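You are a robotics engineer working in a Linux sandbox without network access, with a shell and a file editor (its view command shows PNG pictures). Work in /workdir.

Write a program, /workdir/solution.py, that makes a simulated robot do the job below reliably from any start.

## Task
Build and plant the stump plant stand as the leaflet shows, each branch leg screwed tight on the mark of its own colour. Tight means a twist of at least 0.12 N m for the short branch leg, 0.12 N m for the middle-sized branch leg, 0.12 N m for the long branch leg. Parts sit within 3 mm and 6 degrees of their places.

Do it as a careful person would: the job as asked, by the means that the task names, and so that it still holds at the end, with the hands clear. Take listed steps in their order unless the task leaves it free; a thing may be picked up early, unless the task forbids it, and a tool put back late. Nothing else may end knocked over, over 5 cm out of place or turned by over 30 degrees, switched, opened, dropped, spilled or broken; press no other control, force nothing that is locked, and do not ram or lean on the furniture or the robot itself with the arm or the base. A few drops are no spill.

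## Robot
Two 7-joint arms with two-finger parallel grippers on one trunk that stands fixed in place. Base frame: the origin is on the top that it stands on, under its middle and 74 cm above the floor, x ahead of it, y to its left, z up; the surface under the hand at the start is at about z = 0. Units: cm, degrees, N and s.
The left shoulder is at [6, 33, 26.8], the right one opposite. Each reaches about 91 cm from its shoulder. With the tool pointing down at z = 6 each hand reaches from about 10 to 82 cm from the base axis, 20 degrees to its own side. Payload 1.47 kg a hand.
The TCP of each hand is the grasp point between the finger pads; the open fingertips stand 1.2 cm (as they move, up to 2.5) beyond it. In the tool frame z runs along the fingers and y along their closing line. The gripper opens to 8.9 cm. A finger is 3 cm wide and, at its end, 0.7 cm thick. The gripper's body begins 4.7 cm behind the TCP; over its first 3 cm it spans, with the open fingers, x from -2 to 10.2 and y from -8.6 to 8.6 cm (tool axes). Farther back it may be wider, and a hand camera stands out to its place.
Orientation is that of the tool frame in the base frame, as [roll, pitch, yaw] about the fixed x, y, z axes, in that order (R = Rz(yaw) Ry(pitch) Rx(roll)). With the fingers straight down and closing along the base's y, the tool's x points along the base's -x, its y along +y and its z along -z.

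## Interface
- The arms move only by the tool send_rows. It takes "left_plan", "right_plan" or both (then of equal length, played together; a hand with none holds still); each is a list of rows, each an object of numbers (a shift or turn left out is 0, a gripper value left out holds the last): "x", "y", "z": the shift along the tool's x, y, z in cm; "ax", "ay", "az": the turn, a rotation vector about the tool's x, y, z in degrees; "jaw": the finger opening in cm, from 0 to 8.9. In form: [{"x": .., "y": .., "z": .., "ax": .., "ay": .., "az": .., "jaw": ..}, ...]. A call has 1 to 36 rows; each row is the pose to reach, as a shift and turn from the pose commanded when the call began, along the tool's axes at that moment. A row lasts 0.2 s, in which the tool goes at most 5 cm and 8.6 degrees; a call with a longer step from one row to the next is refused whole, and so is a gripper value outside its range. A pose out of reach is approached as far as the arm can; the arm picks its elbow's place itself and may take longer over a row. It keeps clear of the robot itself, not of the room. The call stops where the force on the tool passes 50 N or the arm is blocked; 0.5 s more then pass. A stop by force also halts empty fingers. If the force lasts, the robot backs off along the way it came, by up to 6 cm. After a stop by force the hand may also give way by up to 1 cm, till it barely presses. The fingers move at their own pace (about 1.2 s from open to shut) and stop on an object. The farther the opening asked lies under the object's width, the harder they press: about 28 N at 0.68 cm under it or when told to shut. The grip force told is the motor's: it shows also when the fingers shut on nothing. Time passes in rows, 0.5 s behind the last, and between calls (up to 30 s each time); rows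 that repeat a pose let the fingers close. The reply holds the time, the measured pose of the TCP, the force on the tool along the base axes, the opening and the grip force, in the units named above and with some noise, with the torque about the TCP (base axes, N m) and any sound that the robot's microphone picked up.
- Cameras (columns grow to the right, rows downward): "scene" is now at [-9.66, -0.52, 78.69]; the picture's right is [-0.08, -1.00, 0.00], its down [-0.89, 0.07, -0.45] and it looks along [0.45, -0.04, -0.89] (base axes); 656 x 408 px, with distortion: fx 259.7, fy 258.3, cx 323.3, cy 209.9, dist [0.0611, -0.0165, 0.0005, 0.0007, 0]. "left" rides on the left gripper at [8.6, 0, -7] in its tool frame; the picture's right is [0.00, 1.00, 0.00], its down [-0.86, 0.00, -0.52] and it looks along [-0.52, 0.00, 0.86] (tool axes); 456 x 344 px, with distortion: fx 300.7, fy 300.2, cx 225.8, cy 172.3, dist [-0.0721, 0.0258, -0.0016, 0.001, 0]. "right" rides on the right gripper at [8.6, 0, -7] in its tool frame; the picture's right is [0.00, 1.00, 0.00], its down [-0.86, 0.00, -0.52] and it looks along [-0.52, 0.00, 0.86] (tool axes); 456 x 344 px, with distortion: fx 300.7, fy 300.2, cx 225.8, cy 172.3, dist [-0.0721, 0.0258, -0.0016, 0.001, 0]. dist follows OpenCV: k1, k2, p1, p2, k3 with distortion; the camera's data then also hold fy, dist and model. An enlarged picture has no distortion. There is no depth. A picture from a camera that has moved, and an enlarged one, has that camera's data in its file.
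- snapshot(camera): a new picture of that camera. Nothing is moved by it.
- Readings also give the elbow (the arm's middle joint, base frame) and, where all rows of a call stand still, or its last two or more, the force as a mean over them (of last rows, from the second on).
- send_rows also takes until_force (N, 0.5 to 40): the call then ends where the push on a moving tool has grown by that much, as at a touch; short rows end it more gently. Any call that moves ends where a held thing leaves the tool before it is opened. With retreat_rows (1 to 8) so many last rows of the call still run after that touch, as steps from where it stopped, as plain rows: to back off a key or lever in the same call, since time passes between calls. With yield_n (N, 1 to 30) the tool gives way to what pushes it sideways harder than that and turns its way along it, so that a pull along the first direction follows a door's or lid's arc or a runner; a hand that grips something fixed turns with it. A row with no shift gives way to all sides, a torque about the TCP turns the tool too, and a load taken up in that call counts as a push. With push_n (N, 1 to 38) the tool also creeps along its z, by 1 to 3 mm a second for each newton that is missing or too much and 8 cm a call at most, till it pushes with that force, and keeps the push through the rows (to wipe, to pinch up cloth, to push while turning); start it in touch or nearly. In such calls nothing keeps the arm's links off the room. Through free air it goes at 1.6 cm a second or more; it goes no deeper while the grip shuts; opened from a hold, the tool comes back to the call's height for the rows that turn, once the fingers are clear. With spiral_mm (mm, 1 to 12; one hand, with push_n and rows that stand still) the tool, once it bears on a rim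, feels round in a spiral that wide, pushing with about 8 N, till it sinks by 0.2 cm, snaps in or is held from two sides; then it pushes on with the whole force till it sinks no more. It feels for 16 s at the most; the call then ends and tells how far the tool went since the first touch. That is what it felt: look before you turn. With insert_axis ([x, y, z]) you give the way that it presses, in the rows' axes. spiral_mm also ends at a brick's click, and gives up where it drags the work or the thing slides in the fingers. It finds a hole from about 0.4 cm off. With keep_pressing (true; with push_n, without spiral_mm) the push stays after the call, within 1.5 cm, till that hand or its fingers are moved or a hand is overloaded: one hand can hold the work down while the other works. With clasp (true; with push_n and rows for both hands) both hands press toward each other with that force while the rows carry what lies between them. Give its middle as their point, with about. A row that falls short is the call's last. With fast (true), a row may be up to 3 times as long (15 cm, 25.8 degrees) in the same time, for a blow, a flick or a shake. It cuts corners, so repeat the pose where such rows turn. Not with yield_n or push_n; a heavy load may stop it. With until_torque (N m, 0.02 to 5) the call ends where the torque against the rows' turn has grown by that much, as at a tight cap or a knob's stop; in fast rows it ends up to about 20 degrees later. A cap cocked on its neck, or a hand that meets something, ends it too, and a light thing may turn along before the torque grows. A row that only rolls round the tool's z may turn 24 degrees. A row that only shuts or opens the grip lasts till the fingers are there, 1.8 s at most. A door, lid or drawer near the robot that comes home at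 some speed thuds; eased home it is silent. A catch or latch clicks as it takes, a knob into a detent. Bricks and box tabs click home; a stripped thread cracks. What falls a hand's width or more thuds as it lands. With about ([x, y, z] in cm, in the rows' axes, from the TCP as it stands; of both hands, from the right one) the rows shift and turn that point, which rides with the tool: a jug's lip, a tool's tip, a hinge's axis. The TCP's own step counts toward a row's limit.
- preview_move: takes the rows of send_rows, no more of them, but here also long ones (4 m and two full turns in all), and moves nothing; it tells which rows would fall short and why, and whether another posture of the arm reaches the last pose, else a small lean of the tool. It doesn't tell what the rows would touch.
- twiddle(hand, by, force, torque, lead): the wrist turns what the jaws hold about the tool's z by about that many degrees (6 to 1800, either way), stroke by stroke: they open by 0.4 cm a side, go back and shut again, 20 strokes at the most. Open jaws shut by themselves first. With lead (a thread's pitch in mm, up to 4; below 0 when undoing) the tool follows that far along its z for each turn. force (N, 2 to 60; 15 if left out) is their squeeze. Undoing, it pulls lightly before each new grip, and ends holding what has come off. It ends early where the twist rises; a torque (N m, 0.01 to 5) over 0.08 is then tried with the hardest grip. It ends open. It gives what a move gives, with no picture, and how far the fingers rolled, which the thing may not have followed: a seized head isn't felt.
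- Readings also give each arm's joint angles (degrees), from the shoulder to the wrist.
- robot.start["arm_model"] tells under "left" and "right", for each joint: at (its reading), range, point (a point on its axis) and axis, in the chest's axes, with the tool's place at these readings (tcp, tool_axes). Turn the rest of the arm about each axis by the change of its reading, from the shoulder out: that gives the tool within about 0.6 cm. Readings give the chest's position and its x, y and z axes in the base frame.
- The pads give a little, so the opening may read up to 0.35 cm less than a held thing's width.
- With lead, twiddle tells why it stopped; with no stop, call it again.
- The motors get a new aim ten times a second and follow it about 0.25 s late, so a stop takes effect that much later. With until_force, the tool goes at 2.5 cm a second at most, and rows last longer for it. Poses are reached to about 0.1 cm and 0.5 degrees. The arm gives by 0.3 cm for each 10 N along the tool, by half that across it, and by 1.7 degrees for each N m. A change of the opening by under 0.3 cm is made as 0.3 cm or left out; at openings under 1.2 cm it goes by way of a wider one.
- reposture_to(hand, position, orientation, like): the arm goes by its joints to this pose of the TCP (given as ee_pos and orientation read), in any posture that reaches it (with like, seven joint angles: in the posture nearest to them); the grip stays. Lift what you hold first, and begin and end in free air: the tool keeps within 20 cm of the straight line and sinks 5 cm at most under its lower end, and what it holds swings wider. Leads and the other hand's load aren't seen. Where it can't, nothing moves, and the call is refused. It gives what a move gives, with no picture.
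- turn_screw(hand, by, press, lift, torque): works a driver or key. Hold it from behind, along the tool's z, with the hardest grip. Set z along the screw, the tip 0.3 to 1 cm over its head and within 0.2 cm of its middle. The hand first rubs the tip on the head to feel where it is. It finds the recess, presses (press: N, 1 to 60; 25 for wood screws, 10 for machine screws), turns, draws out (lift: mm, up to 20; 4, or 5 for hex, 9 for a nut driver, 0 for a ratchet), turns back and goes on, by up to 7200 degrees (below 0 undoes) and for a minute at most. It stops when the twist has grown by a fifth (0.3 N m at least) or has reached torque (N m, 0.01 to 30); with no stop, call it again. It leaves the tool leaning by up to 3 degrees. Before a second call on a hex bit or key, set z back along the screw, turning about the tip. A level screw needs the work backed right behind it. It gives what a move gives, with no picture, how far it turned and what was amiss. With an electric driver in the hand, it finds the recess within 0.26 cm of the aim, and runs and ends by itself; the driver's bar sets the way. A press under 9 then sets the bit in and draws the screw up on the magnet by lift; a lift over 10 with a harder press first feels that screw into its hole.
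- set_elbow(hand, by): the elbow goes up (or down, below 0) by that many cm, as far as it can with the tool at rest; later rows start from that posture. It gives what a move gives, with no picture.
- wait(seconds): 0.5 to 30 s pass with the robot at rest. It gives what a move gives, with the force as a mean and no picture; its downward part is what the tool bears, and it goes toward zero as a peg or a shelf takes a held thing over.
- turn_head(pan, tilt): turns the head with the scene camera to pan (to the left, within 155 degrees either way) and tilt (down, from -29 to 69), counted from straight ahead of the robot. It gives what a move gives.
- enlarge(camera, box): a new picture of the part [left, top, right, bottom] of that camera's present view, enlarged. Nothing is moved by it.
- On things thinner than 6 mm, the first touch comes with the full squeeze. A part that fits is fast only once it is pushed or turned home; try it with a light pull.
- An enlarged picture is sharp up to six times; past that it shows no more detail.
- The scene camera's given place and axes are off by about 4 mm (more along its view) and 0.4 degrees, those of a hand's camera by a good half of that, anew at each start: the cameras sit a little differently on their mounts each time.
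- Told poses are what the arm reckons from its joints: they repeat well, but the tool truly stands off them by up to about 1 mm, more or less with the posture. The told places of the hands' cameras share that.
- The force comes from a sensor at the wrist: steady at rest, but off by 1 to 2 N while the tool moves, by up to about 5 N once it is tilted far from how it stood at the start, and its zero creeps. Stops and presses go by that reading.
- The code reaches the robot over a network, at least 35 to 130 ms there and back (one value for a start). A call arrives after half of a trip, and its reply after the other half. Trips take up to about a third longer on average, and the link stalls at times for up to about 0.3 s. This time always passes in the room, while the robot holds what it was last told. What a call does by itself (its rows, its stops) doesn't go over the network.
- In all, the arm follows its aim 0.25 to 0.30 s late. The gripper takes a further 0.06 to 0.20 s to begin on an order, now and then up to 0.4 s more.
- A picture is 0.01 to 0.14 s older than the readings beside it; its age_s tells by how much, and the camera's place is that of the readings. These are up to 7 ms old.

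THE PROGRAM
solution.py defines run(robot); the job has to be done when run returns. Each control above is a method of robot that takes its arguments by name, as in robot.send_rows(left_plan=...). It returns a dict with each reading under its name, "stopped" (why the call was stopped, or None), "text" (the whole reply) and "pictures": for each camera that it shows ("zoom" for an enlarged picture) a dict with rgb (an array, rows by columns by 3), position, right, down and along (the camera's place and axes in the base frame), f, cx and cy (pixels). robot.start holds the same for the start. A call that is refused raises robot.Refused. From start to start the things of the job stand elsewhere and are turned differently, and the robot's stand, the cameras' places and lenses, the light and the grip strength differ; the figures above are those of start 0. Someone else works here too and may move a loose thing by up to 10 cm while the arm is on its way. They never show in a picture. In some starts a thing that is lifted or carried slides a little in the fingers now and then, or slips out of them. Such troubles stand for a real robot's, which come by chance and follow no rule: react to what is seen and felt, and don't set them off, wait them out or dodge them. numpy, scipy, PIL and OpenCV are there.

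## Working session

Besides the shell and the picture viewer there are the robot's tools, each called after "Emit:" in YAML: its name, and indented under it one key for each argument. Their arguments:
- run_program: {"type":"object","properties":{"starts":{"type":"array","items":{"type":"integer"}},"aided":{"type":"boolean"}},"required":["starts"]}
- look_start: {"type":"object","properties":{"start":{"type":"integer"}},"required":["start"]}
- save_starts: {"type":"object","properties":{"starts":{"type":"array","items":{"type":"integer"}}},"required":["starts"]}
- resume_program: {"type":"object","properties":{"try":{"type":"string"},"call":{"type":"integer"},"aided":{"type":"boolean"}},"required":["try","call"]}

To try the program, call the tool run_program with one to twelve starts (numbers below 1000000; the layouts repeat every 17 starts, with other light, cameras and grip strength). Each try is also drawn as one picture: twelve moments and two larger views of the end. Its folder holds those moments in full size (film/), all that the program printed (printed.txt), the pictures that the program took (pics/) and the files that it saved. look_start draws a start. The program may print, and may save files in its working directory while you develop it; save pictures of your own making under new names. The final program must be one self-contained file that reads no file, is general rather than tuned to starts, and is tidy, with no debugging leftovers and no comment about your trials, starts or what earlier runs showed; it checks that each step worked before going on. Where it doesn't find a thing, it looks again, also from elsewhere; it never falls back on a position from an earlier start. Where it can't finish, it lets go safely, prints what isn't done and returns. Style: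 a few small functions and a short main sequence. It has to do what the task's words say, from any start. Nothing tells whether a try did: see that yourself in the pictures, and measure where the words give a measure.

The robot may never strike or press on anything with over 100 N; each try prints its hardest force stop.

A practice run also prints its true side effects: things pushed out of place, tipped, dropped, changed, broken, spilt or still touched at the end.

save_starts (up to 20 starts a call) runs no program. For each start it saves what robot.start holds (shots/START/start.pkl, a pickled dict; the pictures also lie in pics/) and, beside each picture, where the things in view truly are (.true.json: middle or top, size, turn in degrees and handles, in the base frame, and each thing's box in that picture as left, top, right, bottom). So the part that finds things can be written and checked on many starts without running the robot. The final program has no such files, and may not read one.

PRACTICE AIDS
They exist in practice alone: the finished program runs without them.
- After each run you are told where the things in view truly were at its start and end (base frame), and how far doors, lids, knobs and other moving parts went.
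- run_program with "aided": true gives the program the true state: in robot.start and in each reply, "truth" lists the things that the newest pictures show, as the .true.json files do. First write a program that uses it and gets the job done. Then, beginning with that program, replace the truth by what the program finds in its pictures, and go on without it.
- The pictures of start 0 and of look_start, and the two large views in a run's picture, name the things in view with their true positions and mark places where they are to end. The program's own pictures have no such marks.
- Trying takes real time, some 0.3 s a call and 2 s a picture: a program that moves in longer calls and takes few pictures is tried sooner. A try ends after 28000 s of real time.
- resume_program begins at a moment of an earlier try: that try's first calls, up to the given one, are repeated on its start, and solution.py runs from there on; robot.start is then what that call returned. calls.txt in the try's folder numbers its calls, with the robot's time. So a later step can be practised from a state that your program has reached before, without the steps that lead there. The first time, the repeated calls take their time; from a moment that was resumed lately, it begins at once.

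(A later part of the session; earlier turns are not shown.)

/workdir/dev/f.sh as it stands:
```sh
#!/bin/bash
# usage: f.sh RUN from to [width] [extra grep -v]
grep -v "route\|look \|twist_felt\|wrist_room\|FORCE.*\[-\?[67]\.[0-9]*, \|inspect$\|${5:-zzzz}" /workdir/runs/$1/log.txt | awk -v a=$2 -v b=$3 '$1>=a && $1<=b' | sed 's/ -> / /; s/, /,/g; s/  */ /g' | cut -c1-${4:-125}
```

```bash
cd /workdir && cat src/e_scene.py
```

```text
# ---------------------------------------------------------------- what is where

# The kinds that a patch of each colour may belong to, and about how wide that patch is.
PATCHES = [
    ('wood', 3, ['stump', 'strip', 'slice']), ('red', 2, ['orange pot']), ('blue', 2, ['blue pot']),
    ('yellow', 2, ['yellow pot']), ('purple', 1.4, ['rosette']), ('green', 1.4, ['barrel cactus']),
    ('teal', 1.4, ['column cactus']), ('bark', 1.2, ['long leg', 'middle leg', 'short leg']), ('grey', 2.4, ['saucer'])]
STOCK = {kind: 3 if kind in ('slice', 'saucer') else 1 for _, _, kinds in PATCHES for kind in kinds}
# The leans at which a kind may rest, and the yaws that look different while it stands.
LEANS = {'slice': [0, 90], 'saucer': [0, 180], 'rosette': [0, 85], 'barrel cactus': [0, 85], 'column cactus': [0, 80, 99],
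         'orange pot': [0, 180, 76], 'blue pot': [0, 180, 76], 'yellow pot': [0, 180, 76],
         'long leg': [0, 90], 'middle leg': [0, 90], 'short leg': [0, 90]}
YAWS = {'stump': range(0, 360, 15), 'strip': range(0, 180, 15), 'slice': range(0, 180, 20)}
LIKELY, CERTAIN = 0.3, 0.5


def aslant(thing):
    """Whether a thing's axis is off the vertical."""
    return 8 < lean(thing.pose) < 172


def alike(one, other):
    """Whether two sightings can only be of the same thing."""
    return one.kind == other.kind and (STOCK[one.kind] == 1 or norm((one.middle() - other.middle()) * (1, 1, 2)) < 2)


def resting(thing, spot, leaning, yaw):
    """The thing with its middle over a spot and its lowest point at that spot's height."""
    thing = thing.at(spin(yaw) @ frame(turn=(leaning, 0, 0)))
    return thing.at(frame(spot - (*thing.middle()[:2], thing.bottom())) @ thing.pose)


def best_match(things, picture, reach):
    score, pose = max((match(thing, picture, reach) for thing in things), key=lambda found: found[0])
    return score, things[0].at(pose)


def track(thing, picture, reach, others=()):
    """The thing where it shows near its pose, with a trust that colours and edges both have to earn."""
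    _, thing = best_match([thing], picture, reach)
    angles = (0, -7, 7, -14, 14) if aslant(thing) or thing.kind in YAWS else (0,)
    score, thing = best_match([thing.turned((0, 0, angle)) for angle in angles], picture, 0.6)
    found = fit(thing, others, [picture], (0.3, 0.3, 0, 0, 0, 4 * (len(angles) > 1)))
    thing.pose, thing.trust = found.pose, score * found.share
    thing.error = picture.error(thing.middle()) / max(picture.shown(thing), 0.1) ** 2
    return thing


def propped(thing, picture, others):
    """The thing in the pose that shows best if it may lean any way."""
    found = []
    for angle in range(0, 360, 60):
        guess = track(thing.turned(placed(spin(angle), (20, 0, 0))), picture, 1)
        for reach in (0.7, 0.35):
            guess.pose = fit(guess, others, [picture], (0.5, 0.5, 0.7, 8, 8, 8), reach=reach).pose
        found.append(track(guess, picture, 0.2, others))
    return max(found, key=lambda thing: thing.trust + min(thing.bottom() + 0.4, 0))


def hole_shade(thing, picture):
    """How bright the darkest spot in the middle of a slice's upper face is against the wood round it."""
    face = placed(thing.pose, (0, 0, 1 + np.sign(thing.pose[2, 2])))
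    pixel, scale = picture.project(face), picture.scale(face)
    shade = cv2.GaussianBlur(picture.rgb.mean(2), (0, 0), 0.2 * scale)
    grid = np.mgrid[-1:1.1:0.2, -1:1.1:0.2].reshape(2, -1).T * scale
    return picture.read(shade, pixel + 0.5 * grid).min() / (np.median(picture.read(shade, pixel + 1.3 * grid)) + 1)


def patches(picture, colour, width, region):
    """Yields the middles of a colour's patches in a region, which the caller may shrink meanwhile."""
    width = int(width * picture.scale(picture.at_height(picture.size / 2, 0))) + 1
    for _ in range(16):
        heat = cv2.blur(cv2.blur(picture.odds[colour] * picture.open * region, (width, width)), (width, width))
        _, peak, _, pixel = cv2.minMaxLoc(heat)
        if peak < 0.35:
            return
        yield np.array(pixel)
        cv2.circle(region, pixel, width, 0, -1)


def table_outline(pictures):
    """The pose of the table top's middle and its half sizes."""
    points = []
    for picture in pictures:
        green = cv2.blur(picture.odds['table'] * picture.open, (5, 5)) > 0.5
        _, labels, stats, _ = cv2.connectedComponentsWithStats(cv2.morphologyEx(
            green.astype(np.uint8), cv2.MORPH_OPEN, np.ones((7, 7))))
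        points.append(picture.at_height(np.argwhere(labels == 1 + stats[1:, 4].argmax())[:, ::-1], 0))
    centre, size, yaw = cv2.minAreaRect(np.vstack(points)[:, :2].astype(np.float32))
    return frame((*centre, 0), (0, 0, yaw)), np.array(size) / 2


def find_leaflet(picture, region):
    """The leaflet, placed so that its front covers the most paper and the least else."""
    paper = cv2.morphologyEx(picture.odds['grey'], cv2.MORPH_CLOSE, np.ones((9, 9)))
    worth = (paper - 0.5) * picture.open
    pixel = np.array(cv2.minMaxLoc(cv2.blur(worth * region, (45, 45)))[3])
    spot, front = picture.at_height(pixel, 13), Thing('leaflet', np.eye(4)).lofts()[0][[0, -1], 4::8]
    front = front.reshape(-1, 3)

    def loss(place):
        return -(worth * picture.area(placed(frame((*place[:2], 0), (0, 0, place[2])), front))).sum()

    away = heading(spot - picture.pose[:3, 3]) - 90
    starts = [np.r_[placed(spin(yaw), (0, 2, 0))[:2] + spot[:2], yaw] for yaw in away + np.arange(-90, 91, 45)]
    best = min((minimize(loss, start, method='Nelder-Mead',
                         options={'initial_simplex': start + np.diag([6, 6, 15, 0])[:, :3], 'xatol': 0.3, 'fatol': 20})
                for start in starts), key=lambda result: result.fun)
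    leaflet = Thing('leaflet', frame((*best.x[:2], 0), (0, 0, best.x[2])))
    return leaflet.at(fit(leaflet, [], [picture], (1, 1, 0, 0, 0, 3), reach=1.5).pose)


class Scene:
    """The table, the furniture, the loose things and the stand, as last seen."""

    def __init__(self):
        self.furniture, self.loose = [Thing('post', np.eye(4))], []
        self.table, self.half = frame((28, 0, 0)), np.array([18, 25])
        self.stump, self.mounted, self.tight = None, {}, set()
        self.unseen, self.focus, self.lost = np.zeros((0, 3)), None, set()

    def furnish(self, pictures):
        """Find the table and the leaflet, and keep the room beyond the table's end and back out of bounds."""
        table, half = table_outline(pictures)
        self.table, self.half = table, half
        leaflet = find_leaflet(pictures[-1], pictures[-1].area(self.corners(6)))
        quarters = round(heading((inv(table) @ leaflet.pose)[:, 0]) / 90)
        self.table, self.half = table @ spin(90 * quarters), np.roll(half, quarters)
        self.furniture += [leaflet, Thing('wall', self.table @ frame((0.8 - self.half[0], 0, 0))),
                           Thing('bench', self.table @ frame((0, self.half[1], 0)))]

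    def corners(self, height, inset=0):
        return placed(self.table, np.array(list(itertools.product((-1, 1), (-1, 1), (0, 1)))) * (*self.half - inset, height))

    def inland(self, points):
        """How far points are from the table's edge."""
        return (self.half - np.abs(placed(inv(self.table), points)[..., :2])).min(-1)

    def part(self, mark, layer):
        """A mounted part with its pose in the base frame."""
        return self.mounted[mark, layer].at(self.stump.pose @ self.mounted[mark, layer].pose)

    def built(self):
        return [self.stump, *(self.part(*place) for place in self.mounted)] if self.stump else []

    def stand(self, but=None):
        """The stump and the parts on it as one thing."""
        stand = self.stump.at(self.stump.pose)
        for place in self.mounted.keys() - {but}:
            stand.join(self.part(*place))
        return stand

    def things(self, but=None):
        return [thing for thing in self.loose if thing is not but] + self.built()

    def missing(self, kind):
        return sum(thing.kind == kind for thing in self.things()) < STOCK[kind]

    def spots(self, step, inset):
        """A grid of spots on the table."""
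        spots = placed(self.table, np.mgrid[-100:100:step, -100:100:step, :1].reshape(3, -1).T)
        return spots[self.inland(spots) > inset]

    def lose(self, thing):
        """Note that a thing is no longer where it was, and that the table round there wants another look."""
        spots = self.spots(3, 2)
        self.loose = [other for other in self.loose if other is not thing]
        self.focus = thing.middle() * (1, 1, 0)
        self.unseen = np.vstack([self.unseen, spots[norm(spots - self.focus, axis=1) < 14]])
        self.lost.add(thing.kind)

    def table_colour(self, picture):
        """The middle colour of the table where it should be bare, or None if too little of it shows."""
        pixels = np.mgrid[4:picture.size[0]:8, 4:picture.size[1]:8].reshape(2, -1).T
        bare = picture.open.copy()
        for thing in self.things():
            bare[picture.area(thing.points()) > 0] = False
        pixels = pixels[picture.read(bare, pixels) & (self.inland(picture.at_height(pixels, 0)) > 1)]
        return np.median(picture.rgb[pixels[:, 1], pixels[:, 0]], 0) if len(pixels) > 100 else None

    def review(self, picture):
        """Follow the known loose things that a picture shows, and forget those in whose place it shows bare table."""
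        for thing in [thing for thing in self.loose if picture.shown(thing) > 0.7]:
            seen, part = track(thing, picture, 1.5), picture.near(thing, 0)
            if seen.trust > max(LIKELY, min(thing.trust, CERTAIN) - 0.1):
                thing.follow(seen)
            elif (part.odds['table'][draw([thing], part)[0] > 0].mean() > 0.55
                  or thing.trust < CERTAIN and seen.error < 1.4 * thing.error):
                self.lose(thing)

    def tick_off(self, picture):
        """Strike the spots of the table that a picture shows in full from those still to be looked at."""
        shown = cv2.erode(picture.open.astype(np.uint8), np.ones((25, 25)), borderValue=0)
        for part in self.built():
            shown[picture.area(part.points()) > 0] = 0
        self.unseen = self.unseen[(picture.read(shown, picture.project(self.unseen)) == 0)
                                  | (picture.scale(self.unseen) < 5)]

    def bases(self):
        return [thing for thing in self.things() if lean(thing.pose) < 8]

    def floors(self, kind, picture, pixel, above):
        """The heights of what could bear a thing whose middle shows at a pixel and is so far above its lowest point."""
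        heights = {base.floor() for base in self.bases()
                   if base.face < 6 and base.beside([picture.at_height(pixel, base.floor() + above)])[0] < 1.5}
        return {0, STRIP_HEIGHT * ('leg' in kind and self.missing('strip')), *heights} if kind in LEANS else {0}

    def credit(self, thing):
        """The trust in a thing, less for an unusual pose and for one that is sunk into its floor or hovers over it."""
        spots, bottom = thing.middle() + 0.7 * np.vstack([np.eye(3), -np.eye(3)]), thing.bottom()
        floors = np.max([np.zeros(len(spots))] + [base.floor() * (base.beside(spots) < 0.01) for base in self.bases()], 0)
        astray = bottom < floors.min() - 0.3 or bottom > floors.max() + 0.3 and not self.missing('strip')
        unusual = int(lean(thing.pose) > 8 and 'leg' not in thing.kind) + int(bottom > 0.3)
        return thing.trust - 0.04 * unusual - 0.15 * astray

    def recognise(self, kind, picture, pixel):
        """The resting thing of a kind that best explains a patch of the picture."""
        model, found = Thing(kind, np.eye(4)), []
        for leaning in LEANS.get(kind, [0]):
            above = resting(model, np.zeros(3), leaning, 0).middle()[2]
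            for floor in self.floors(kind, picture, pixel, above):
                spot = picture.at_height(pixel, floor + above) - (0, 0, above)
                yaws = range(0, 360, 20) if leaning % 180 else YAWS.get(kind, [0])
                score, thing = best_match([resting(model, spot, leaning, yaw) for yaw in yaws], picture,
                                          0.7 * model.radius())
                found.append(track(thing, picture, 1) if score > LIKELY / 2 else thing)
        return max(found, key=self.credit)

    def scrutinise(self, thing, picture):
        """How a thing that is not among the known ones really lies, from a close picture of where it should be."""
        others = [other for other in self.things() if apart(other.pose, thing.pose) < 18]
        guesses = thing, self.recognise(thing.kind, picture, picture.project(thing.middle()))
        seen = max((track(guess, picture, 1.5, others) for guess in guesses), key=self.credit)
        if thing.kind in self.lost and gaps(seen.shell()[None], others + self.furniture)[0] < 0.6:
            leaning = propped(seen, picture, others)
            seen = leaning if leaning.trust > seen.trust + 0.06 else seen
        if thing.kind == 'slice' and (hole_shade(seen, picture) < 0.6) == (lean(seen.pose) < 90):
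            seen.pose = seen.turned(180 * seen.pose[:3, 0]).pose
        return seen

    def discover(self, picture):
        """Take in the things that a picture shows and that are not known yet."""
        for colour, width, kinds in PATCHES:
            region = picture.area(self.corners(0, 2.5) if colour == 'bark' else self.corners(5, 2))
            wanted = any(kind in self.lost and self.missing(kind) for kind in kinds)
            for thing in self.things():
                explain(region, picture, thing, colour, wanted)
            for pixel in patches(picture, colour, width, region):
                thing = max((self.recognise(kind, picture, pixel) for kind in kinds), key=self.credit)
                if self.admit(thing):
                    explain(region, picture, thing, colour, wanted)

    def take_in(self, picture):
        self.review(picture)
        self.discover(picture)
        self.tick_off(picture)

    def unmount(self, picture, mark, layer):
        """Count the top part over a mark as loose again, wherever a picture shows it."""
        self.loose.append(self.part(mark, layer))
        self.lost.add(self.mounted.pop((mark, layer)).kind)
        self.take_in(picture)

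    def admit(self, thing):
        """Add a thing if it is trusted enough, which takes more when its kind is complete."""
        rivals = [other.trust for other in self.loose if other.kind == thing.kind]
        enough = LIKELY if self.missing(thing.kind) else min([0.57, *rivals]) + 0.05
        taken = any(norm(thing.middle() - other.middle()) < 1.2 for other in self.things())
        if thing.trust < enough or taken or self.inland(thing.middle()) < 1 or thing.kind == 'stump' and self.stump:
            return False
        if thing.kind == 'stump':
            self.stump = thing
        else:
            self.loose.append(thing)
        return True


def explain(region, picture, thing, colour, sparingly):
    """Take what a thing covers out of a region: only what has the colour, or all but wood on which things may lie."""
    if placed(inv(picture.pose), thing.middle())[2] > 3:
        bands, colours = draw([thing], picture)
        bare = np.isin(colours, ('wood', 'plank')) & (colour != 'wood') & (thing.kind != 'slice')
        covered = np.isin(colours, (colour, 'plank' * (colour == 'wood'))) if sparingly else ~bare
        rim = int(0.8 * picture.scale(thing.middle())) | 1
        region[cv2.dilate((covered[bands] & (bands > 0)).astype(np.uint8), np.ones((rim, rim))) > 0] = 0
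```

```bash
cd /workdir && cat src/c_vision.py; cat src/a_head.py
```

```text
# ---------------------------------------------------------------- pictures

class Picture:
    """An undistorted picture with its camera's pose and, for each pixel, the odds of each colour."""

    def __init__(self, data, mount=np.eye(4)):
        self.rgb = cv2.GaussianBlur(data['rgb'].astype(np.float32), (0, 0), 0.7)
        self.size = np.array(self.rgb.shape[1::-1])
        axes = Rotation.from_matrix(np.c_[data['right'], data['down'], data['along']])
        self.pose = frame(data['position'], axes.as_rotvec(degrees=True)) @ mount
        self.focus, self.centre = data['f'], np.array([data['cx'], data['cy']])
        self.depth = np.full(self.rgb.shape[:2], np.inf, np.float32)
        self.open = np.isinf(self.depth)
        self.odds = None

    def project(self, points):
        local = placed(inv(self.pose), points)
        return self.focus * local[..., :2] / local[..., 2:].clip(1) + self.centre

    def scale(self, points):
        """Pixels to the cm at these points."""
        return self.focus / placed(inv(self.pose), points)[..., 2].clip(1)

    def error(self, point):
        """How far off a place that is measured in this picture may be: more from afar and at a flat angle."""
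        sight = self.pose[:3, 3] - point
        return sight @ sight / max(sight[2], 1) / 80

    def at_height(self, pixels, z):
        slope = (pixels - self.centre) / self.focus
        rays = np.concatenate([slope, np.ones_like(slope[..., :1])], -1) @ self.pose[:3, :3].T
        return self.pose[:3, 3] + rays * (z - self.pose[2, 3]) / rays[..., 2:].clip(None, -0.05)

    def read(self, layer, pixels):
        """The values of a layer at these pixels, 0 outside the picture."""
        x, y = np.moveaxis(np.rint(pixels).astype(int), -1, 0)
        inside = (x >= 0) & (y >= 0) & (x < self.size[0]) & (y < self.size[1])
        return layer[y.clip(0, self.size[1] - 1), x.clip(0, self.size[0] - 1)] * inside

    def shown(self, thing):
        """The share of a thing that is in the picture with nothing known in front of it."""
        return np.mean(self.read(self.depth > self.focus / self.scale(thing.middle()), self.project(thing.points())))

    def hull(self, points):
        return cv2.convexHull(self.project(points).clip(-9000, 9000).astype(np.int32))

    def area(self, points):
        """The mask of what the hull of these points covers."""
        return cv2.fillConvexPoly(np.zeros(self.open.shape, np.uint8), self.hull(points), 1)

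    def hide(self, clusters):
        """Leave out what the hulls of these clusters of points cover, and note how far away they are."""
        depths = [placed(inv(self.pose), points)[:, 2].min() for points in clusters]
        for k in np.argsort(depths)[::-1]:
            if depths[k] > 1:
                cv2.fillConvexPoly(self.depth, self.hull(clusters[k]), depths[k])
        self.open = np.isinf(self.depth)

    def near(self, thing, margin):
        """The part of the picture that shows a thing and a margin round it, open but for what stands in front."""
        pixels, scale = self.project(thing.points()), self.scale(thing.middle())
        low = np.clip(pixels.min(0) - margin * scale - 8, 0, self.size - 2).astype(int)
        high = np.clip(pixels.max(0) + margin * scale + 8, low + 2, self.size).astype(int)
        box, part = np.s_[low[1]:high[1], low[0]:high[0]], copy.copy(self)
        part.rgb, part.depth, part.size, part.centre = self.rgb[box], self.depth[box], high - low, self.centre - low
        part.open = part.depth > self.focus / scale
        part.odds = {colour: layer[box] for colour, layer in self.odds.items()}
        return part

    def sort_colours(self, table_colour):
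        tone = tones(self.rgb, table_colour).reshape(-1, 3)
        odds = dict.fromkeys([colour for colour, _, _ in COLOURS], 0)
        for colour, mean, spread in COLOURS:
            whiten = np.zeros((3, 3), np.float32)
            whiten[np.tril_indices(3)] = spread
            off = (tone - np.float32(mean)) @ whiten
            odds[colour] += np.prod(whiten.diagonal()) * (1 + np.einsum('ij,ij->i', off, off) / 9) ** -6
        total = sum(odds.values()) + 1
        self.odds = {colour: (odds[colour] / total).reshape(self.open.shape) for colour in odds}
        self.odds['plank'] = self.odds['wood'] + 0.7 * self.odds['bark']


def stitch(whole, tiles, zoom):
    """A finer picture from a whole view and enlarged parts of it, each brought to the whole view's exposure."""
    rgb = cv2.resize(whole['rgb'], None, fx=zoom, fy=zoom)
    focus, centre = whole['f'] * zoom, (np.array([whole['cx'], whole['cy']]) + 0.5) * zoom - 0.5
    for tile in tiles:
        ratio = focus / tile['f']
        warp = np.c_[np.eye(2) * ratio, centre - ratio * np.array([tile['cx'], tile['cy']])]
        fine = cv2.warpAffine(tile['rgb'], warp, rgb.shape[1::-1])
        inside = cv2.erode(fine.any(2).astype(np.uint8), np.ones((5, 5))) > 0
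        rgb[inside] = (fine[inside] * (rgb[inside].mean(0) / fine[inside].mean(0))).clip(0, 255)
    return dict(whole, rgb=rgb, f=focus, cx=centre[0], cy=centre[1])


def tones(rgb, table_colour):
    """Brightness and two hues, as logarithms against the table's colour."""
    red, green, blue = np.moveaxis(np.log(rgb / np.float32(table_colour) + np.float32(0.1)), -1, 0)
    return np.stack([(red + green + blue) / 3, red - green, blue - green], -1)


def facing(points, picture):
    """Which faces of a loft are turned towards the camera."""
    onward = np.roll(points, -1, 1)
    normals = np.cross(onward[:-1] - points[1:], onward[1:] - points[:-1])
    return np.einsum('ijk,ijk->ij', normals, picture.pose[:3, 3] - points[:-1]) > 1e-9


def draw(things, picture):
    """Numbers each pixel by the band of the things that it should show; gives the bands' colours too."""
    colours, quads, numbers, heights = ['table'], [], [], []
    for thing in things:
        for solid, points in zip(thing.solids, thing.lofts()):
            row, side = np.nonzero(facing(points, picture))
            corners = row[:, None] + [0, 0, 1, 1], (side[:, None] + [0, 1, 1, 0]) % SIDES
            quads.append(picture.project(points)[corners])
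            heights.append(points[..., 2][corners].mean(1))
            numbers.append(solid.band[row] + len(colours))
            colours += solid.colours
    quads, numbers = np.rint(np.vstack(quads).clip(-9000, 9000) * 16).astype(np.int32), np.hstack(numbers).tolist()
    bands = np.zeros(picture.open.shape, np.uint16)
    for k in np.argsort(np.hstack(heights)):
        cv2.fillConvexPoly(bands, quads[k], numbers[k], shift=4)
    return bands, np.array(colours)


def spread_out(pixels, count):
    return pixels[np.random.default_rng(0).permutation(len(pixels))[:count]]


def match(thing, picture, reach):
    """Slides a thing up to reach to where the picture's colours agree best with it: its score and pose there."""
    middle, picture = thing.middle(), picture.near(thing, reach + 0.5)
    scale = picture.scale(middle)
    bands, colours = draw([thing], picture)
    left, top, width, height = cv2.boundingRect((bands > 0).astype(np.uint8))
    if not set(colours[np.unique(bands)[1:]]) & set(picture.odds):
        return 0, thing.pose
    rim = int(0.5 * scale) + 1
    bands = np.pad(bands[top:top + height, left:left + width], rim)
    around = cv2.dilate(bands, np.ones((2 * rim + 1,) * 2)) * (bands == 0)
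    steps = np.linspace(-reach, reach, 2 * int(np.clip(reach / 0.2, 4, 11)) + 1) * scale
    shifts = np.array(list(itertools.product(steps, steps)))
    agree, seen, spill, whole = 0, 0, 0, 0
    for colour in sorted(set(colours[np.unique(bands)[1:]]) & set(picture.odds)):
        inside, outside = (np.argwhere((colours == colour)[layer])[:, ::-1] + (left - rim, top - rim)
                           for layer in (bands, around))
        weight = np.sqrt(len(inside))
        spots = spread_out(inside, 60) + shifts[:, None]
        free = picture.read(picture.open, spots)
        agree = agree + weight * (picture.read(picture.odds[colour], spots) * free).mean(1)
        seen, whole = seen + weight * free.mean(1), whole + weight
        if len(outside):
            spots = spread_out(outside, 40) + shifts[:, None]
            spilt = picture.read(picture.odds[colour], spots) * picture.read(picture.open, spots)
            spill = spill + spilt.mean(1) * len(outside) / np.count_nonzero(around)
    scores = agree / np.maximum(seen, 0.75 * whole) - 0.5 * spill
    best = np.argmax(scores - 0.01 * norm(shifts, axis=1) / scale)
    return scores[best], frame(picture.at_height(picture.project(middle) + shifts[best], middle[2]) - middle) @ thing.pose


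def outline(thing, others, picture):
    """Points on the edges that a thing should show, the edges' normals in the picture, and the colours either side."""
    bands, colours = draw([thing, *others], picture)
    starts, ends, owners, first = [], [], [], 1
    for solid, points in zip(thing.solids, thing.lofts()):
        front, number = facing(points, picture), solid.band + first
        shown = np.pad(front * number[:, None], ((1, 1), (0, 0)))
        row, side = np.nonzero((shown[:-1] != shown[1:]) & (np.diff(np.r_[0, number, 0]) != 0)[:, None])
        starts.append(points[row, side])
        ends.append(points[row, (side + 1) % SIDES])
        owners.append(np.c_[shown[row, side], shown[row + 1, side]])
        row, side = np.nonzero(front != np.roll(front, 1, 1))
        starts.append(points[row, side])
        ends.append(points[row + 1, side])
        owners.append(np.c_[number[row], number[row]])
        first += len(solid.colours)
    starts, ends, owners = np.vstack(starts), np.vstack(ends), np.vstack(owners)
    points = (starts + ends) / 2
    along = picture.project(ends) - picture.project(starts)
    length = norm(along, axis=1)
    normals = along[:, ::-1] * (1, -1) / length[:, None].clip(1e-6)
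    probes = picture.project(points)[:, None] + np.array([-1.6, 1.6])[:, None] * normals[:, None]
    sides = picture.read(bands, probes)
    own = ((sides[:, :, None] == owners[:, None]) & (owners[:, None] > 0)).any((1, 2))
    keep = own & (sides[:, 0] != sides[:, 1]) & picture.read(picture.open, probes).all(1) & (length > 0.3)
    keep &= (colours[sides] != 'rough').all(1)
    return points[keep], normals[keep], colours[sides[keep]]


def edge_strengths(picture, pixels, normals, colours, offsets):
    """How much each place along each normal looks like the edge between the two colours."""
    lines = pixels[:, None] + offsets[:, None] * normals[:, None]
    strands = [(lines + side * normals[:, None, ::-1] * (1, -1)).astype(np.float32) for side in (-1.2, 0, 1.2)]

    def across(layer):
        return np.mean([cv2.remap(layer, strand, None, cv2.INTER_LINEAR, borderMode=cv2.BORDER_REPLICATE)
                        for strand in strands], 0)

    shade = across(np.sqrt(picture.rgb))
    strength = norm(np.gradient(shade, offsets, axis=1), axis=2)
    change = np.zeros_like(strength)
    for colour in set(colours.flat) & set(picture.odds):
        odds = np.pad(across(picture.odds[colour]), ((0, 0), (4, 4)), 'edge')
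        change += (odds[:, 8:] - odds[:, :-8]) * np.diff((colours == colour).astype(int))
    return strength * (0.5 + change.clip(-0.4, 1.5) * 0.7)


Fit = namedtuple('Fit', 'pose share mount')


def fit(thing, others, pictures, slack, axes=np.eye(4), reach=0.35):
    """Lays a thing's outline on the edges in the pictures.

    The slack holds how far it may be off along and about three axes through its middle and, with six more numbers,
    how far the camera may be off on its mount. The share is that of the outline which found an edge.
    """
    pivot = frame(thing.middle(), twist(axes)[3:])
    pictures = [picture.near(thing, 2 * reach) for picture in pictures]
    slack, moved = np.pad(np.array(slack, float), (0, 12 - len(slack))), np.zeros(12)

    def seeming(by, camera):
        return camera @ inv(camera @ frame(by[6:9], by[9:])) @ pivot @ frame(by[:3], by[3:6]) @ inv(pivot)

    for span in np.array([1, 0.5]) * reach * max(picture.scale(thing.middle()) for picture in pictures):
        span, parts = np.clip(span, 3, 40), []
        offsets = np.arange(-np.ceil(span) - 2, np.ceil(span) + 2.1, 0.5)
        for picture in pictures:
            points, normals, colours = outline(thing.at(seeming(moved, picture.pose) @ thing.pose), others, picture)
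            if len(points) > 11:
                pixels = picture.project(points)
                slopes = [((picture.project(placed(seeming(by, picture.pose), points)) - pixels) * normals).sum(1) * 100
                          for by in np.diag(slack) / 100]
                trust = np.where((colours == 'bark').any(1), 0.6, 1) * min(1, 100 / len(points))
                parts.append((np.transpose(slopes), trust, edge_strengths(picture, pixels, normals, colours, offsets)))
        if not parts:
            return Fit(thing.pose, 0, np.eye(4))
        step, share = snap(*map(np.concatenate, zip(*parts)), offsets, moved / slack.clip(1e-9))
        moved = moved + step * slack
    return Fit(pivot @ frame(moved[:3], moved[3:6]) @ inv(pivot) @ thing.pose, share, frame(moved[6:9], moved[9:]))


def snap(slopes, trust, strength, offsets, spent):
    """The step that draws outline points to the strongest edges near them, first widely and then closely."""
    peaks = strength.clip(0, 1) * (strength >= np.maximum(np.roll(strength, 1, 1), np.roll(strength, -1, 1)))
    step = np.zeros_like(spent)
    for blur in np.geomspace(offsets[-1] - 2, 0.8, 8):
        votes = peaks * np.exp(-0.5 * ((offsets - (slopes @ step)[:, None]) / blur) ** 2)
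        near = strength ** 2 * (np.abs(offsets - offsets[votes.argmax(1), None]) < 1.1) + 1e-9
        weighted = slopes.T * trust * votes.max(1).clip(0, 0.5)
        step = np.linalg.solve(weighted @ slopes + np.eye(len(step)), weighted @ (near @ offsets / near.sum(1)) - spent)
    return step, np.mean(votes.max(1) > 0.08)
"""Builds and plants the stump plant stand.

Lengths are in cm and angles in degrees; a pose is a 4x4 matrix in the base frame.
"""
import contextlib
import copy
import functools
import itertools
from collections import namedtuple

import cv2
import numpy as np
from scipy.optimize import minimize
from scipy.spatial.transform import Rotation

inv = np.linalg.inv
norm = np.linalg.norm


class Setback(Exception):
    """A step did not work and has to be taken again."""


class Changed(Setback):
    """A harmless setback after which the scene is still known."""


# ---------------------------------------------------------------- poses

def frame(position=(0, 0, 0), turn=(0, 0, 0)):
    """The pose with this position and rotation vector."""
    pose = np.eye(4)
    pose[:3, :3] = Rotation.from_rotvec(turn, degrees=True).as_matrix()
    pose[:3, 3] = position
    return pose


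def twist(pose):
    """The position and rotation vector of a pose, as six numbers."""
    return np.r_[pose[:3, 3], Rotation.from_matrix(pose[:3, :3]).as_rotvec(degrees=True)]


def spin(angle):
    return frame(turn=(0, 0, angle))


def lifted(pose, by):
    return frame((0, 0, by)) @ pose


def placed(pose, points):
    return np.asarray(points) @ pose[:3, :3].T + pose[:3, 3]


def heading(vector):
    return np.degrees(np.arctan2(vector[1], vector[0]))


def lean(pose):
    """The angle between a pose's z axis and the vertical."""
    return np.degrees(np.arccos(np.clip(pose[2, 2], -1, 1)))


def apart(one, other):
    """The level distance between two poses."""
    return norm(one[:2, 3] - other[:2, 3])


def hand_pose(position, yaw, tilt=0, bank=0):
    """Fingers down with the camera on the side of yaw; a tilt above 0 lowers the camera, a bank one of the fingers."""
    return frame(position, (0, 0, yaw)) @ frame(turn=(180 + bank, 0, 0)) @ frame(turn=(0, -tilt, 0))
```

```bash
cd /workdir && for s in 17 18 19 22 25 27 28 29 30 31 32 33; do echo "== $s"; grep "## Setback\|REFUSED\|STOP\|NOROUTE" runs/021_start$s/log.txt | cut -c1-130 | sed 's/  */ /g' | head -14; done
```

```text
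== 17
 160.1 REFUSED reposture_to it found no way there; nothing moved
== 18
 631.1 ## Setback: the slice did not find its seat.
 654.9 ## Setback: the slice did not find its seat.
 724.5 REFUSED reposture_to it found no way there; nothing moved
== 19
 126.2 REFUSED reposture_to it found no way there; nothing moved
 246.7 ## Setback: the fingers missed the middle leg.
 304.9 REFUSED reposture_to it found no way there; nothing moved
 589.2 REFUSED reposture_to it found no way there; nothing moved
 717.7 REFUSED reposture_to it found no way there; nothing moved
== 22
 112.9 ## Setback: the fingers missed the short leg.
 161.7 REFUSED reposture_to it found no way there; nothing moved
 696.2 REFUSED reposture_to it found no way there; nothing moved
== 25
 102.9 REFUSED reposture_to it found no way there; nothing moved
 706.2 REFUSED reposture_to it found no way there; nothing moved
 706.2 REFUSED reposture_to it found no way there; nothing moved
 708.9 REFUSED reposture_to it found no way there; nothing moved
 750.7 REFUSED reposture_to it found no way there; nothing moved
 750.7 REFUSED reposture_to it found no way there; nothing moved
== 27
 527.7 ## Setback: the slice does not sit in its place.
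 590.0 ## Setback: the slice did not find its seat.
 619.3 ## Setback: the slice did not find its seat.
 646.9 ## Setback: the slice did not find its seat.
 713.6 ## Setback: the slice does not sit in its place.
== 28
 98.9 REFUSED reposture_to it found no way there; nothing moved
 258.3 REFUSED reposture_to it found no way there; nothing moved
 609.2 ## Setback: the slice did not find its seat.
 709.7 REFUSED reposture_to it found no way there; nothing moved
 747.7 REFUSED reposture_to it found no way there; nothing moved
 786.4 ## Setback: the fingers did not get down to the blue pot.
 833.3 ## Setback: the fingers did not get down to the blue pot.
 859.6 ## Setback: no hand can get at the blue pot.
== 29
 322.3 REFUSED reposture_to it found no way there; nothing moved
 583.8 REFUSED reposture_to it found no way there; nothing moved
 587.6 REFUSED reposture_to it found no way there; nothing moved
 589.2 REFUSED reposture_to it found no way there; nothing moved
 691.1 ## Setback: the fingers missed the slice.
 866.8 ## Setback: the saucer did not find its seat.
 892.4 ## Setback: the saucer did not find its seat.
 919.9 ## Setback: the saucer did not find its seat.
1206.7 NOROUTE left [57.0, -11.0, 3.0, 119.0, 0.0, 73.0, -91.0] [157.0, -31.0, 10.0, 146.0, -15.0, 71.0, -69.0] [-20.59, 20.14, 2
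== 30
 749.1 NOROUTE right [28.0, 15.0, 0.0, 102.0, 22.0, 55.0, 107.0] [141.0, -34.0, 20.0, 148.0, -9.0, 68.0, -78.0] [-19.78, -18.39, 
 770.5 REFUSED reposture_to it found no way there; nothing moved
 772.6 REFUSED reposture_to it found no way there; nothing moved
 775.4 STOP call 514 reposture_to stopped (left hand): the arm was blocked (arm near the other arm); the commanded pose is now th
 775.4 ## Setback: stopped (left hand): the arm was blocked (arm near the other arm); the commanded pose is now the measured one.
 885.6 NOROUTE left [28.0, 12.0, -1.0, 91.0, 0.0, 76.0, -64.0] [157.0, -33.0, 10.0, 148.0, -15.0, 71.0, -70.0] [-19.77, 20.07, 22
 991.4 REFUSED reposture_to it found no way there; nothing moved
 992.6 REFUSED reposture_to it found no way there; nothing moved
 993.6 REFUSED reposture_to it found no way there; nothing moved
1041.7 REFUSED reposture_to it found no way there; nothing moved
1041.7 REFUSED reposture_to it found no way there; nothing moved
1042.8 REFUSED reposture_to it found no way there; nothing moved
1043.8 REFUSED reposture_to it found no way there; nothing moved
1043.8 REFUSED reposture_to it found no way there; nothing moved
== 31
 139.2 REFUSED reposture_to it found no way there; nothing moved
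 700.6 ## Setback: the saucer did not find its seat.
== 32
 147.8 REFUSED reposture_to it found no way there; nothing moved
 147.8 REFUSED reposture_to it found no way there; nothing moved
 150.1 REFUSED reposture_to it found no way there; nothing moved
 430.1 REFUSED reposture_to it found no way there; nothing moved
 470.2 REFUSED reposture_to it found no way there; nothing moved
 471.8 REFUSED reposture_to it found no way there; nothing moved
 713.3 REFUSED reposture_to it found no way there; nothing moved
 740.7 ## Setback: the fingers did not get down to the slice.
 822.6 STOP call 579 reposture_to stopped (left hand): the held thing left the tool; the commanded pose is now the measured one
 822.6 ## Setback: the slice slipped out of the fingers.
 903.2 REFUSED reposture_to it found no way there; nothing moved
 935.9 REFUSED reposture_to it found no way there; nothing moved
1111.1 ## Setback: the fingers missed the rosette.
== 33
 134.4 REFUSED reposture_to it found no way there; nothing moved
 134.4 REFUSED reposture_to it found no way there; nothing moved
 136.6 REFUSED reposture_to it found no way there; nothing moved
 274.4 STOP call 165 reposture_to stopped (right hand): the held thing left the tool; the commanded pose is now the measured one
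 274.4 ## Setback: the middle leg slipped out of the fingers.
 602.3 REFUSED reposture_to it found no way there; nothing moved
 723.6 ## Setback: no hand can get at the slice.
 785.4 REFUSED reposture_to it found no way there; nothing moved
```

```bash
cd /workdir && dev/f.sh 021_start27 490 760 150 "locate_stand"
```

```text
 497.1 ## The long leg is tight.
 497.1 pick_up slice 0.77 [8,12] right cost 1.9 tilt -0 w 7.3
 501.3 scrutinise slice 0.63 [8,12] err [-0.02,0.01,0.0] lean 0/0 dyaw -0.0 hole 0.95
 511.3 close_on seeming [-0.09,-0.01,0.14] [-0.55,-1.15] err [-0.01,0.02,0.02] lean 0/0 dyaw -0.0
 512.6 pick_up w 5.81
 512.6 mount right red 1
 514.5 load moved [-0.09,0.01,0.03] [-0.04,0.05] d 0.1 w 5.81 err [0.03,0.05,-0.0] lean 0/0 dyaw 0.1
 523.0 touch_down 0.47 off [0.01,0.1] [-0.2,0.9,-0.8]
 524.1 feel_for_seat True [0.01,0.09,0.28] [1.2,1.7,0.2]
 527.7 release slice 0.60 [35,-7] z8.1 tilt -0
 527.7 seat red 1 False trust 0.5 [-0.13,0.05,-4.38] err [0.04,0.09,0.05] lean 0/0 dyaw -0.7
 527.7 seat red 1 False trust 0.52 [-0.17,0.07,-4.96] err [0.05,0.1,0.05] lean 0/0 dyaw -1.0
 527.7 unmount red 1
 527.7 ## Setback: the slice does not sit in its place.
 527.7 pick_up slice 0.51 [35,-7] z8.0 right cost 1.1 tilt -0 w 7.3
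 541.4 propped slice 0.59 [35,-7] z8.0 => slice 0.66 [35,-7] z7.7
 541.4 scrutinise slice 0.66 [35,-7] z7.7 err [0.02,-0.13,-0.27] lean 0/0 dyaw 0.5 hole 0.96
 563.1 close_on seeming [-0.01,0.01,-0.11] [-0.18,-0.85] err [0.03,-0.13,-0.26] lean 0/0 dyaw 0.5
 564.5 pick_up w 5.81
 564.5 mount right red 1
 565.5 load moved [0.05,-0.01,-0.0] [-0.01,-0.3] d 0.05 w 5.81 err [-0.03,-0.12,-0.27] lean 0/1 dyaw 0.9
 573.6 touch_down 0.57 off [0.02,-0.04] [-0.1,-1.3,-0.3]
 578.3 FORCE call 356 send_rows right [2.4,-8.2,3.7] [-0.09,-0.15,0.0]
 579.5 FORCE call 357 send_rows right [-1.7,-8.3,5.1] [-0.12,-0.04,0.01]
 586.5 FORCE call 363 send_rows right [-3.4,-7.9,3.0] [-0.15,-0.01,0.01]
 588.8 feel_for_seat False [0.66,-0.07,0.81] [-0.4,-0.4,-0.6]
 590.0 ## Setback: the slice did not find its seat.
 590.0 mount right red 1
 594.5 load moved [0.05,-0.01,0.08] [-0.26,0.31] d 0.1 w 5.81 err [0.03,0.13,-0.26] lean 0/1 dyaw 0.7
 602.8 touch_down 0.5 off [0.06,0.11] [-0.2,0.7,0.0]
 618.1 feel_for_seat False [-0.28,0.32,0.78] [-1.0,-1.4,3.4]
 619.3 ## Setback: the slice did not find its seat.
 619.3 mount right red 1
 623.7 load moved [0.04,-0.01,0.03] [-0.03,-0.27] d 0.05 w 5.81 err [-0.01,-0.15,-0.22] lean 0/0 dyaw 0.6
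 630.5 touch_down 0.52 off [-0.0,-0.06] [-0.5,-1.5,-0.5]
 636.4 FORCE call 399 send_rows right [-2.0,-8.5,3.5] [-0.06,-0.06,0.0]
 644.6 FORCE call 406 send_rows right [-8.3,-3.0,3.2] [0.03,0.07,0.01]
 645.8 feel_for_seat False [0.68,-0.12,0.84] [-0.7,-0.6,-0.6]
 646.9 ## Setback: the slice did not find its seat.
 653.1 load moved [0.07,-0.04,0.04] [-0.66,-0.02] d 0.09 w 5.81 err [-0.08,0.07,-0.33] lean 0/0 dyaw 1.0
 661.7 touch_down -0.28 off [0.02,0.0] [-1.0,-0.8,0.5]
 664.1 release slice 0.60 [50,-27] tilt -0
 670.3 survey strip 0.69 [30,18] | slice 0.78 [58,13] | slice 0.79 [21,-17] | orange pot 0.60 [75,29] | blue pot 0.84 [61,-10] | yellow pot 0.87 [79,4
 670.3 pick_up slice 0.78 [58,13] left cost 2.0 tilt -0 w 7.3
 680.7 scrutinise slice 0.76 [58,13] err [-0.02,-0.18,0.0] lean 0/0 dyaw -0.2 hole 0.83
 691.2 close_on seeming [-0.17,-0.0,0.25] [-0.55,-0.38] err [-0.01,-0.08,0.0] lean 0/0 dyaw -0.3
 692.5 pick_up w 5.81
 692.5 mount left red 1
 700.5 load moved [-0.1,-0.0,0.07] [0.38,-2.82] d 0.18 w 5.81 err [-0.01,0.02,0.17] lean 0/0 dyaw -2.5 ADOPT err [-0.03,-0.08,0.1] lean 0/0 dyaw 0.4
 709.6 touch_down 0.01 off [0.03,0.06] [-0.4,0.7,-0.2]
 713.6 release slice 0.60 [34,-7] z8.1 tilt 1
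 713.6 seat red 1 False trust 0.56 [-0.11,0.09,-4.24] err [0.03,-0.05,0.05] lean 0/0 dyaw -4.0
 713.6 seat red 1 False trust 0.52 [-0.09,0.06,4.07] err [-0.01,-0.1,0.05] lean 0/0 dyaw 4.6
 713.6 unmount red 1
 713.6 ## Setback: the slice does not sit in its place.
 713.6 pick_up slice 0.51 [34,-7] z8.1 left cost 2.8 tilt -0 w 7.3
 735.1 propped slice 0.64 [34,-7] z8.1 => slice 0.69 [34,-7] z7.6
 735.1 scrutinise slice 0.64 [34,-7] z8.1 err [-0.04,-0.24,0.05] lean 0/0 dyaw 1.2 hole 0.93
 745.7 close_on seeming [-0.18,0.02,0.23] [0.09,1.31] err [-0.02,-0.23,0.06] lean 0/0 dyaw 1.1
 747.0 pick_up w 5.81
 747.0 mount left red 1
 751.4 load moved [-0.15,-0.0,0.03] [-0.36,3.87] d 0.23 w 5.76 err [-0.01,0.09,0.07] lean 0/0 dyaw 5.6 ADOPT err [-0.01,-0.06,0.04] lean 0/0 dyaw 1.7
 759.0 touch_down 1.0 off [-0.0,-0.04] [-0.1,0.5,-0.5]
```

```bash
cd /workdir && dev/f.sh 021_start18 600 690 150 "locate_stand"; echo; dev/f.sh 021_start28 575 640 150 "locate_stand"
```

```text
 600.7 close_on seeming [-0.1,0.03,0.16] [-0.12,0.29] err [-0.01,0.02,0.03] lean 0/0 dyaw 1.1
 602.1 pick_up w 5.8
 602.1 mount right red 1
 605.8 load moved [-0.12,-0.02,0.03] [-0.4,0.04] d 0.13 w 5.8 err [0.11,0.0,-0.01] lean 0/0 dyaw 0.9
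 614.5 touch_down 0.81 off [0.04,-0.08] [0.6,-0.6,0.3]
 618.0 FORCE call 383 send_rows right [3.8,-8.3,4.6] [-0.21,0.01,0.02]
 624.0 FORCE call 388 send_rows right [2.7,-9.0,5.7] [-0.26,0.0,0.02]
 625.1 FORCE call 389 send_rows right [-0.3,-10.0,4.7] [-0.27,0.1,0.01]
 629.9 feel_for_seat False [-0.26,-0.2,1.05] [3.4,0.5,2.0]
 631.1 ## Setback: the slice did not find its seat.
 631.1 mount right red 1
 632.0 load moved [-0.12,-0.03,0.01] [-0.4,-0.08] d 0.13 w 5.8 err [0.13,-0.0,0.02] lean 0/0 dyaw 1.5
 638.2 touch_down 1.0 off [0.02,0.0] [0.5,-0.4,-0.2]
 641.8 FORCE call 403 send_rows right [4.4,-7.6,4.1] [-0.21,-0.07,0.02]
 647.7 FORCE call 408 send_rows right [3.9,-8.0,4.7] [-0.21,-0.04,0.02]
 653.6 feel_for_seat False [-0.37,-0.19,1.09] [1.3,-0.1,3.6]
 654.9 ## Setback: the slice did not find its seat.
 654.9 mount right red 1
 659.4 load moved [-0.07,0.01,-0.02] [-0.11,0.08] d 0.07 w 5.8 err [-0.07,0.09,0.04] lean 0/0 dyaw 0.8
 665.4 touch_down 0.86 off [-0.01,-0.02] [-0.2,0.3,-0.2]
 669.0 feel_for_seat True [-0.04,-0.01,0.37] [-6.2,4.0,1.2]
 673.0 release slice 0.60 [33,-22] z8.3 tilt 0
 673.0 seat red 1 True trust 0.66 [0.01,0.01,-0.28] err [-0.07,0.07,0.05] lean 0/0 dyaw 1.1
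 673.0 ## The slice sits over the red mark.
 673.0 pick_up slice 0.84 [28,3] right cost 0.9 tilt -0 w 7.3
 677.6 scrutinise slice 0.79 [28,3] err [0.04,0.08,0.0] lean 0/0 dyaw -0.1 hole 0.94
 687.8 close_on seeming [-0.07,0.06,0.11] [-0.23,0.14] err [0.02,0.01,0.02] lean 0/0 dyaw -0.1
 689.3 pick_up w 5.8
 689.3 mount right yellow 1

 580.5 close_on seeming [-0.05,-0.01,0.15] [-0.23,0.04] err [-0.06,0.13,-0.0] lean 0/0 dyaw 0.0
 581.9 pick_up w 5.8
 581.9 mount left blue 1
 584.6 load moved [0.04,-0.04,0.02] [-0.11,-0.76] d 0.07 w 5.8 err [-0.13,0.03,-0.01] lean 0/0 dyaw 0.0
 592.5 touch_down 0.86 off [0.02,-0.05] [-0.8,-0.1,0.0]
 608.0 feel_for_seat False [-0.3,-0.15,0.96] [2.6,0.6,1.9]
 609.2 ## Setback: the slice did not find its seat.
 609.2 mount left blue 1
 610.3 load moved [-0.01,-0.02,0.02] [-0.19,-0.33] d 0.03 w 5.8 err [-0.12,0.05,0.03] lean 0/0 dyaw 0.7
 618.4 touch_down -0.04 off [-0.07,-0.05] [-0.5,-0.6,1.1]
 622.0 release slice 0.60 [25,-13] z13.2 tilt -0
 622.0 seat blue 1 True trust 0.65 [-0.05,0.07,1.91] err [-0.01,0.01,0.05] lean 0/0 dyaw 2.1
 622.0 ## The slice sits over the blue mark.
 622.0 pick_up saucer 0.81 [40,-22] left cost 0.8 tilt -0 w 6.6
 624.1 scrutinise saucer 0.74 [40,-22] err [0.03,0.01,0.0] lean 0/0
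 633.9 close_on seeming [-0.11,-0.02,0.14] [-0.11,0.0] err [-0.06,0.01,-0.01] lean 0/0
 635.2 pick_up w 5.21
 635.2 mount left red 2
 638.0 load moved [-0.14,0.01,0.09] [-0.7,-0.0] d 0.17 w 5.21 err [0.02,0.03,0.01] lean 0/0 ADOPT err [-0.01,0.16,-0.08] lean 1/0
```

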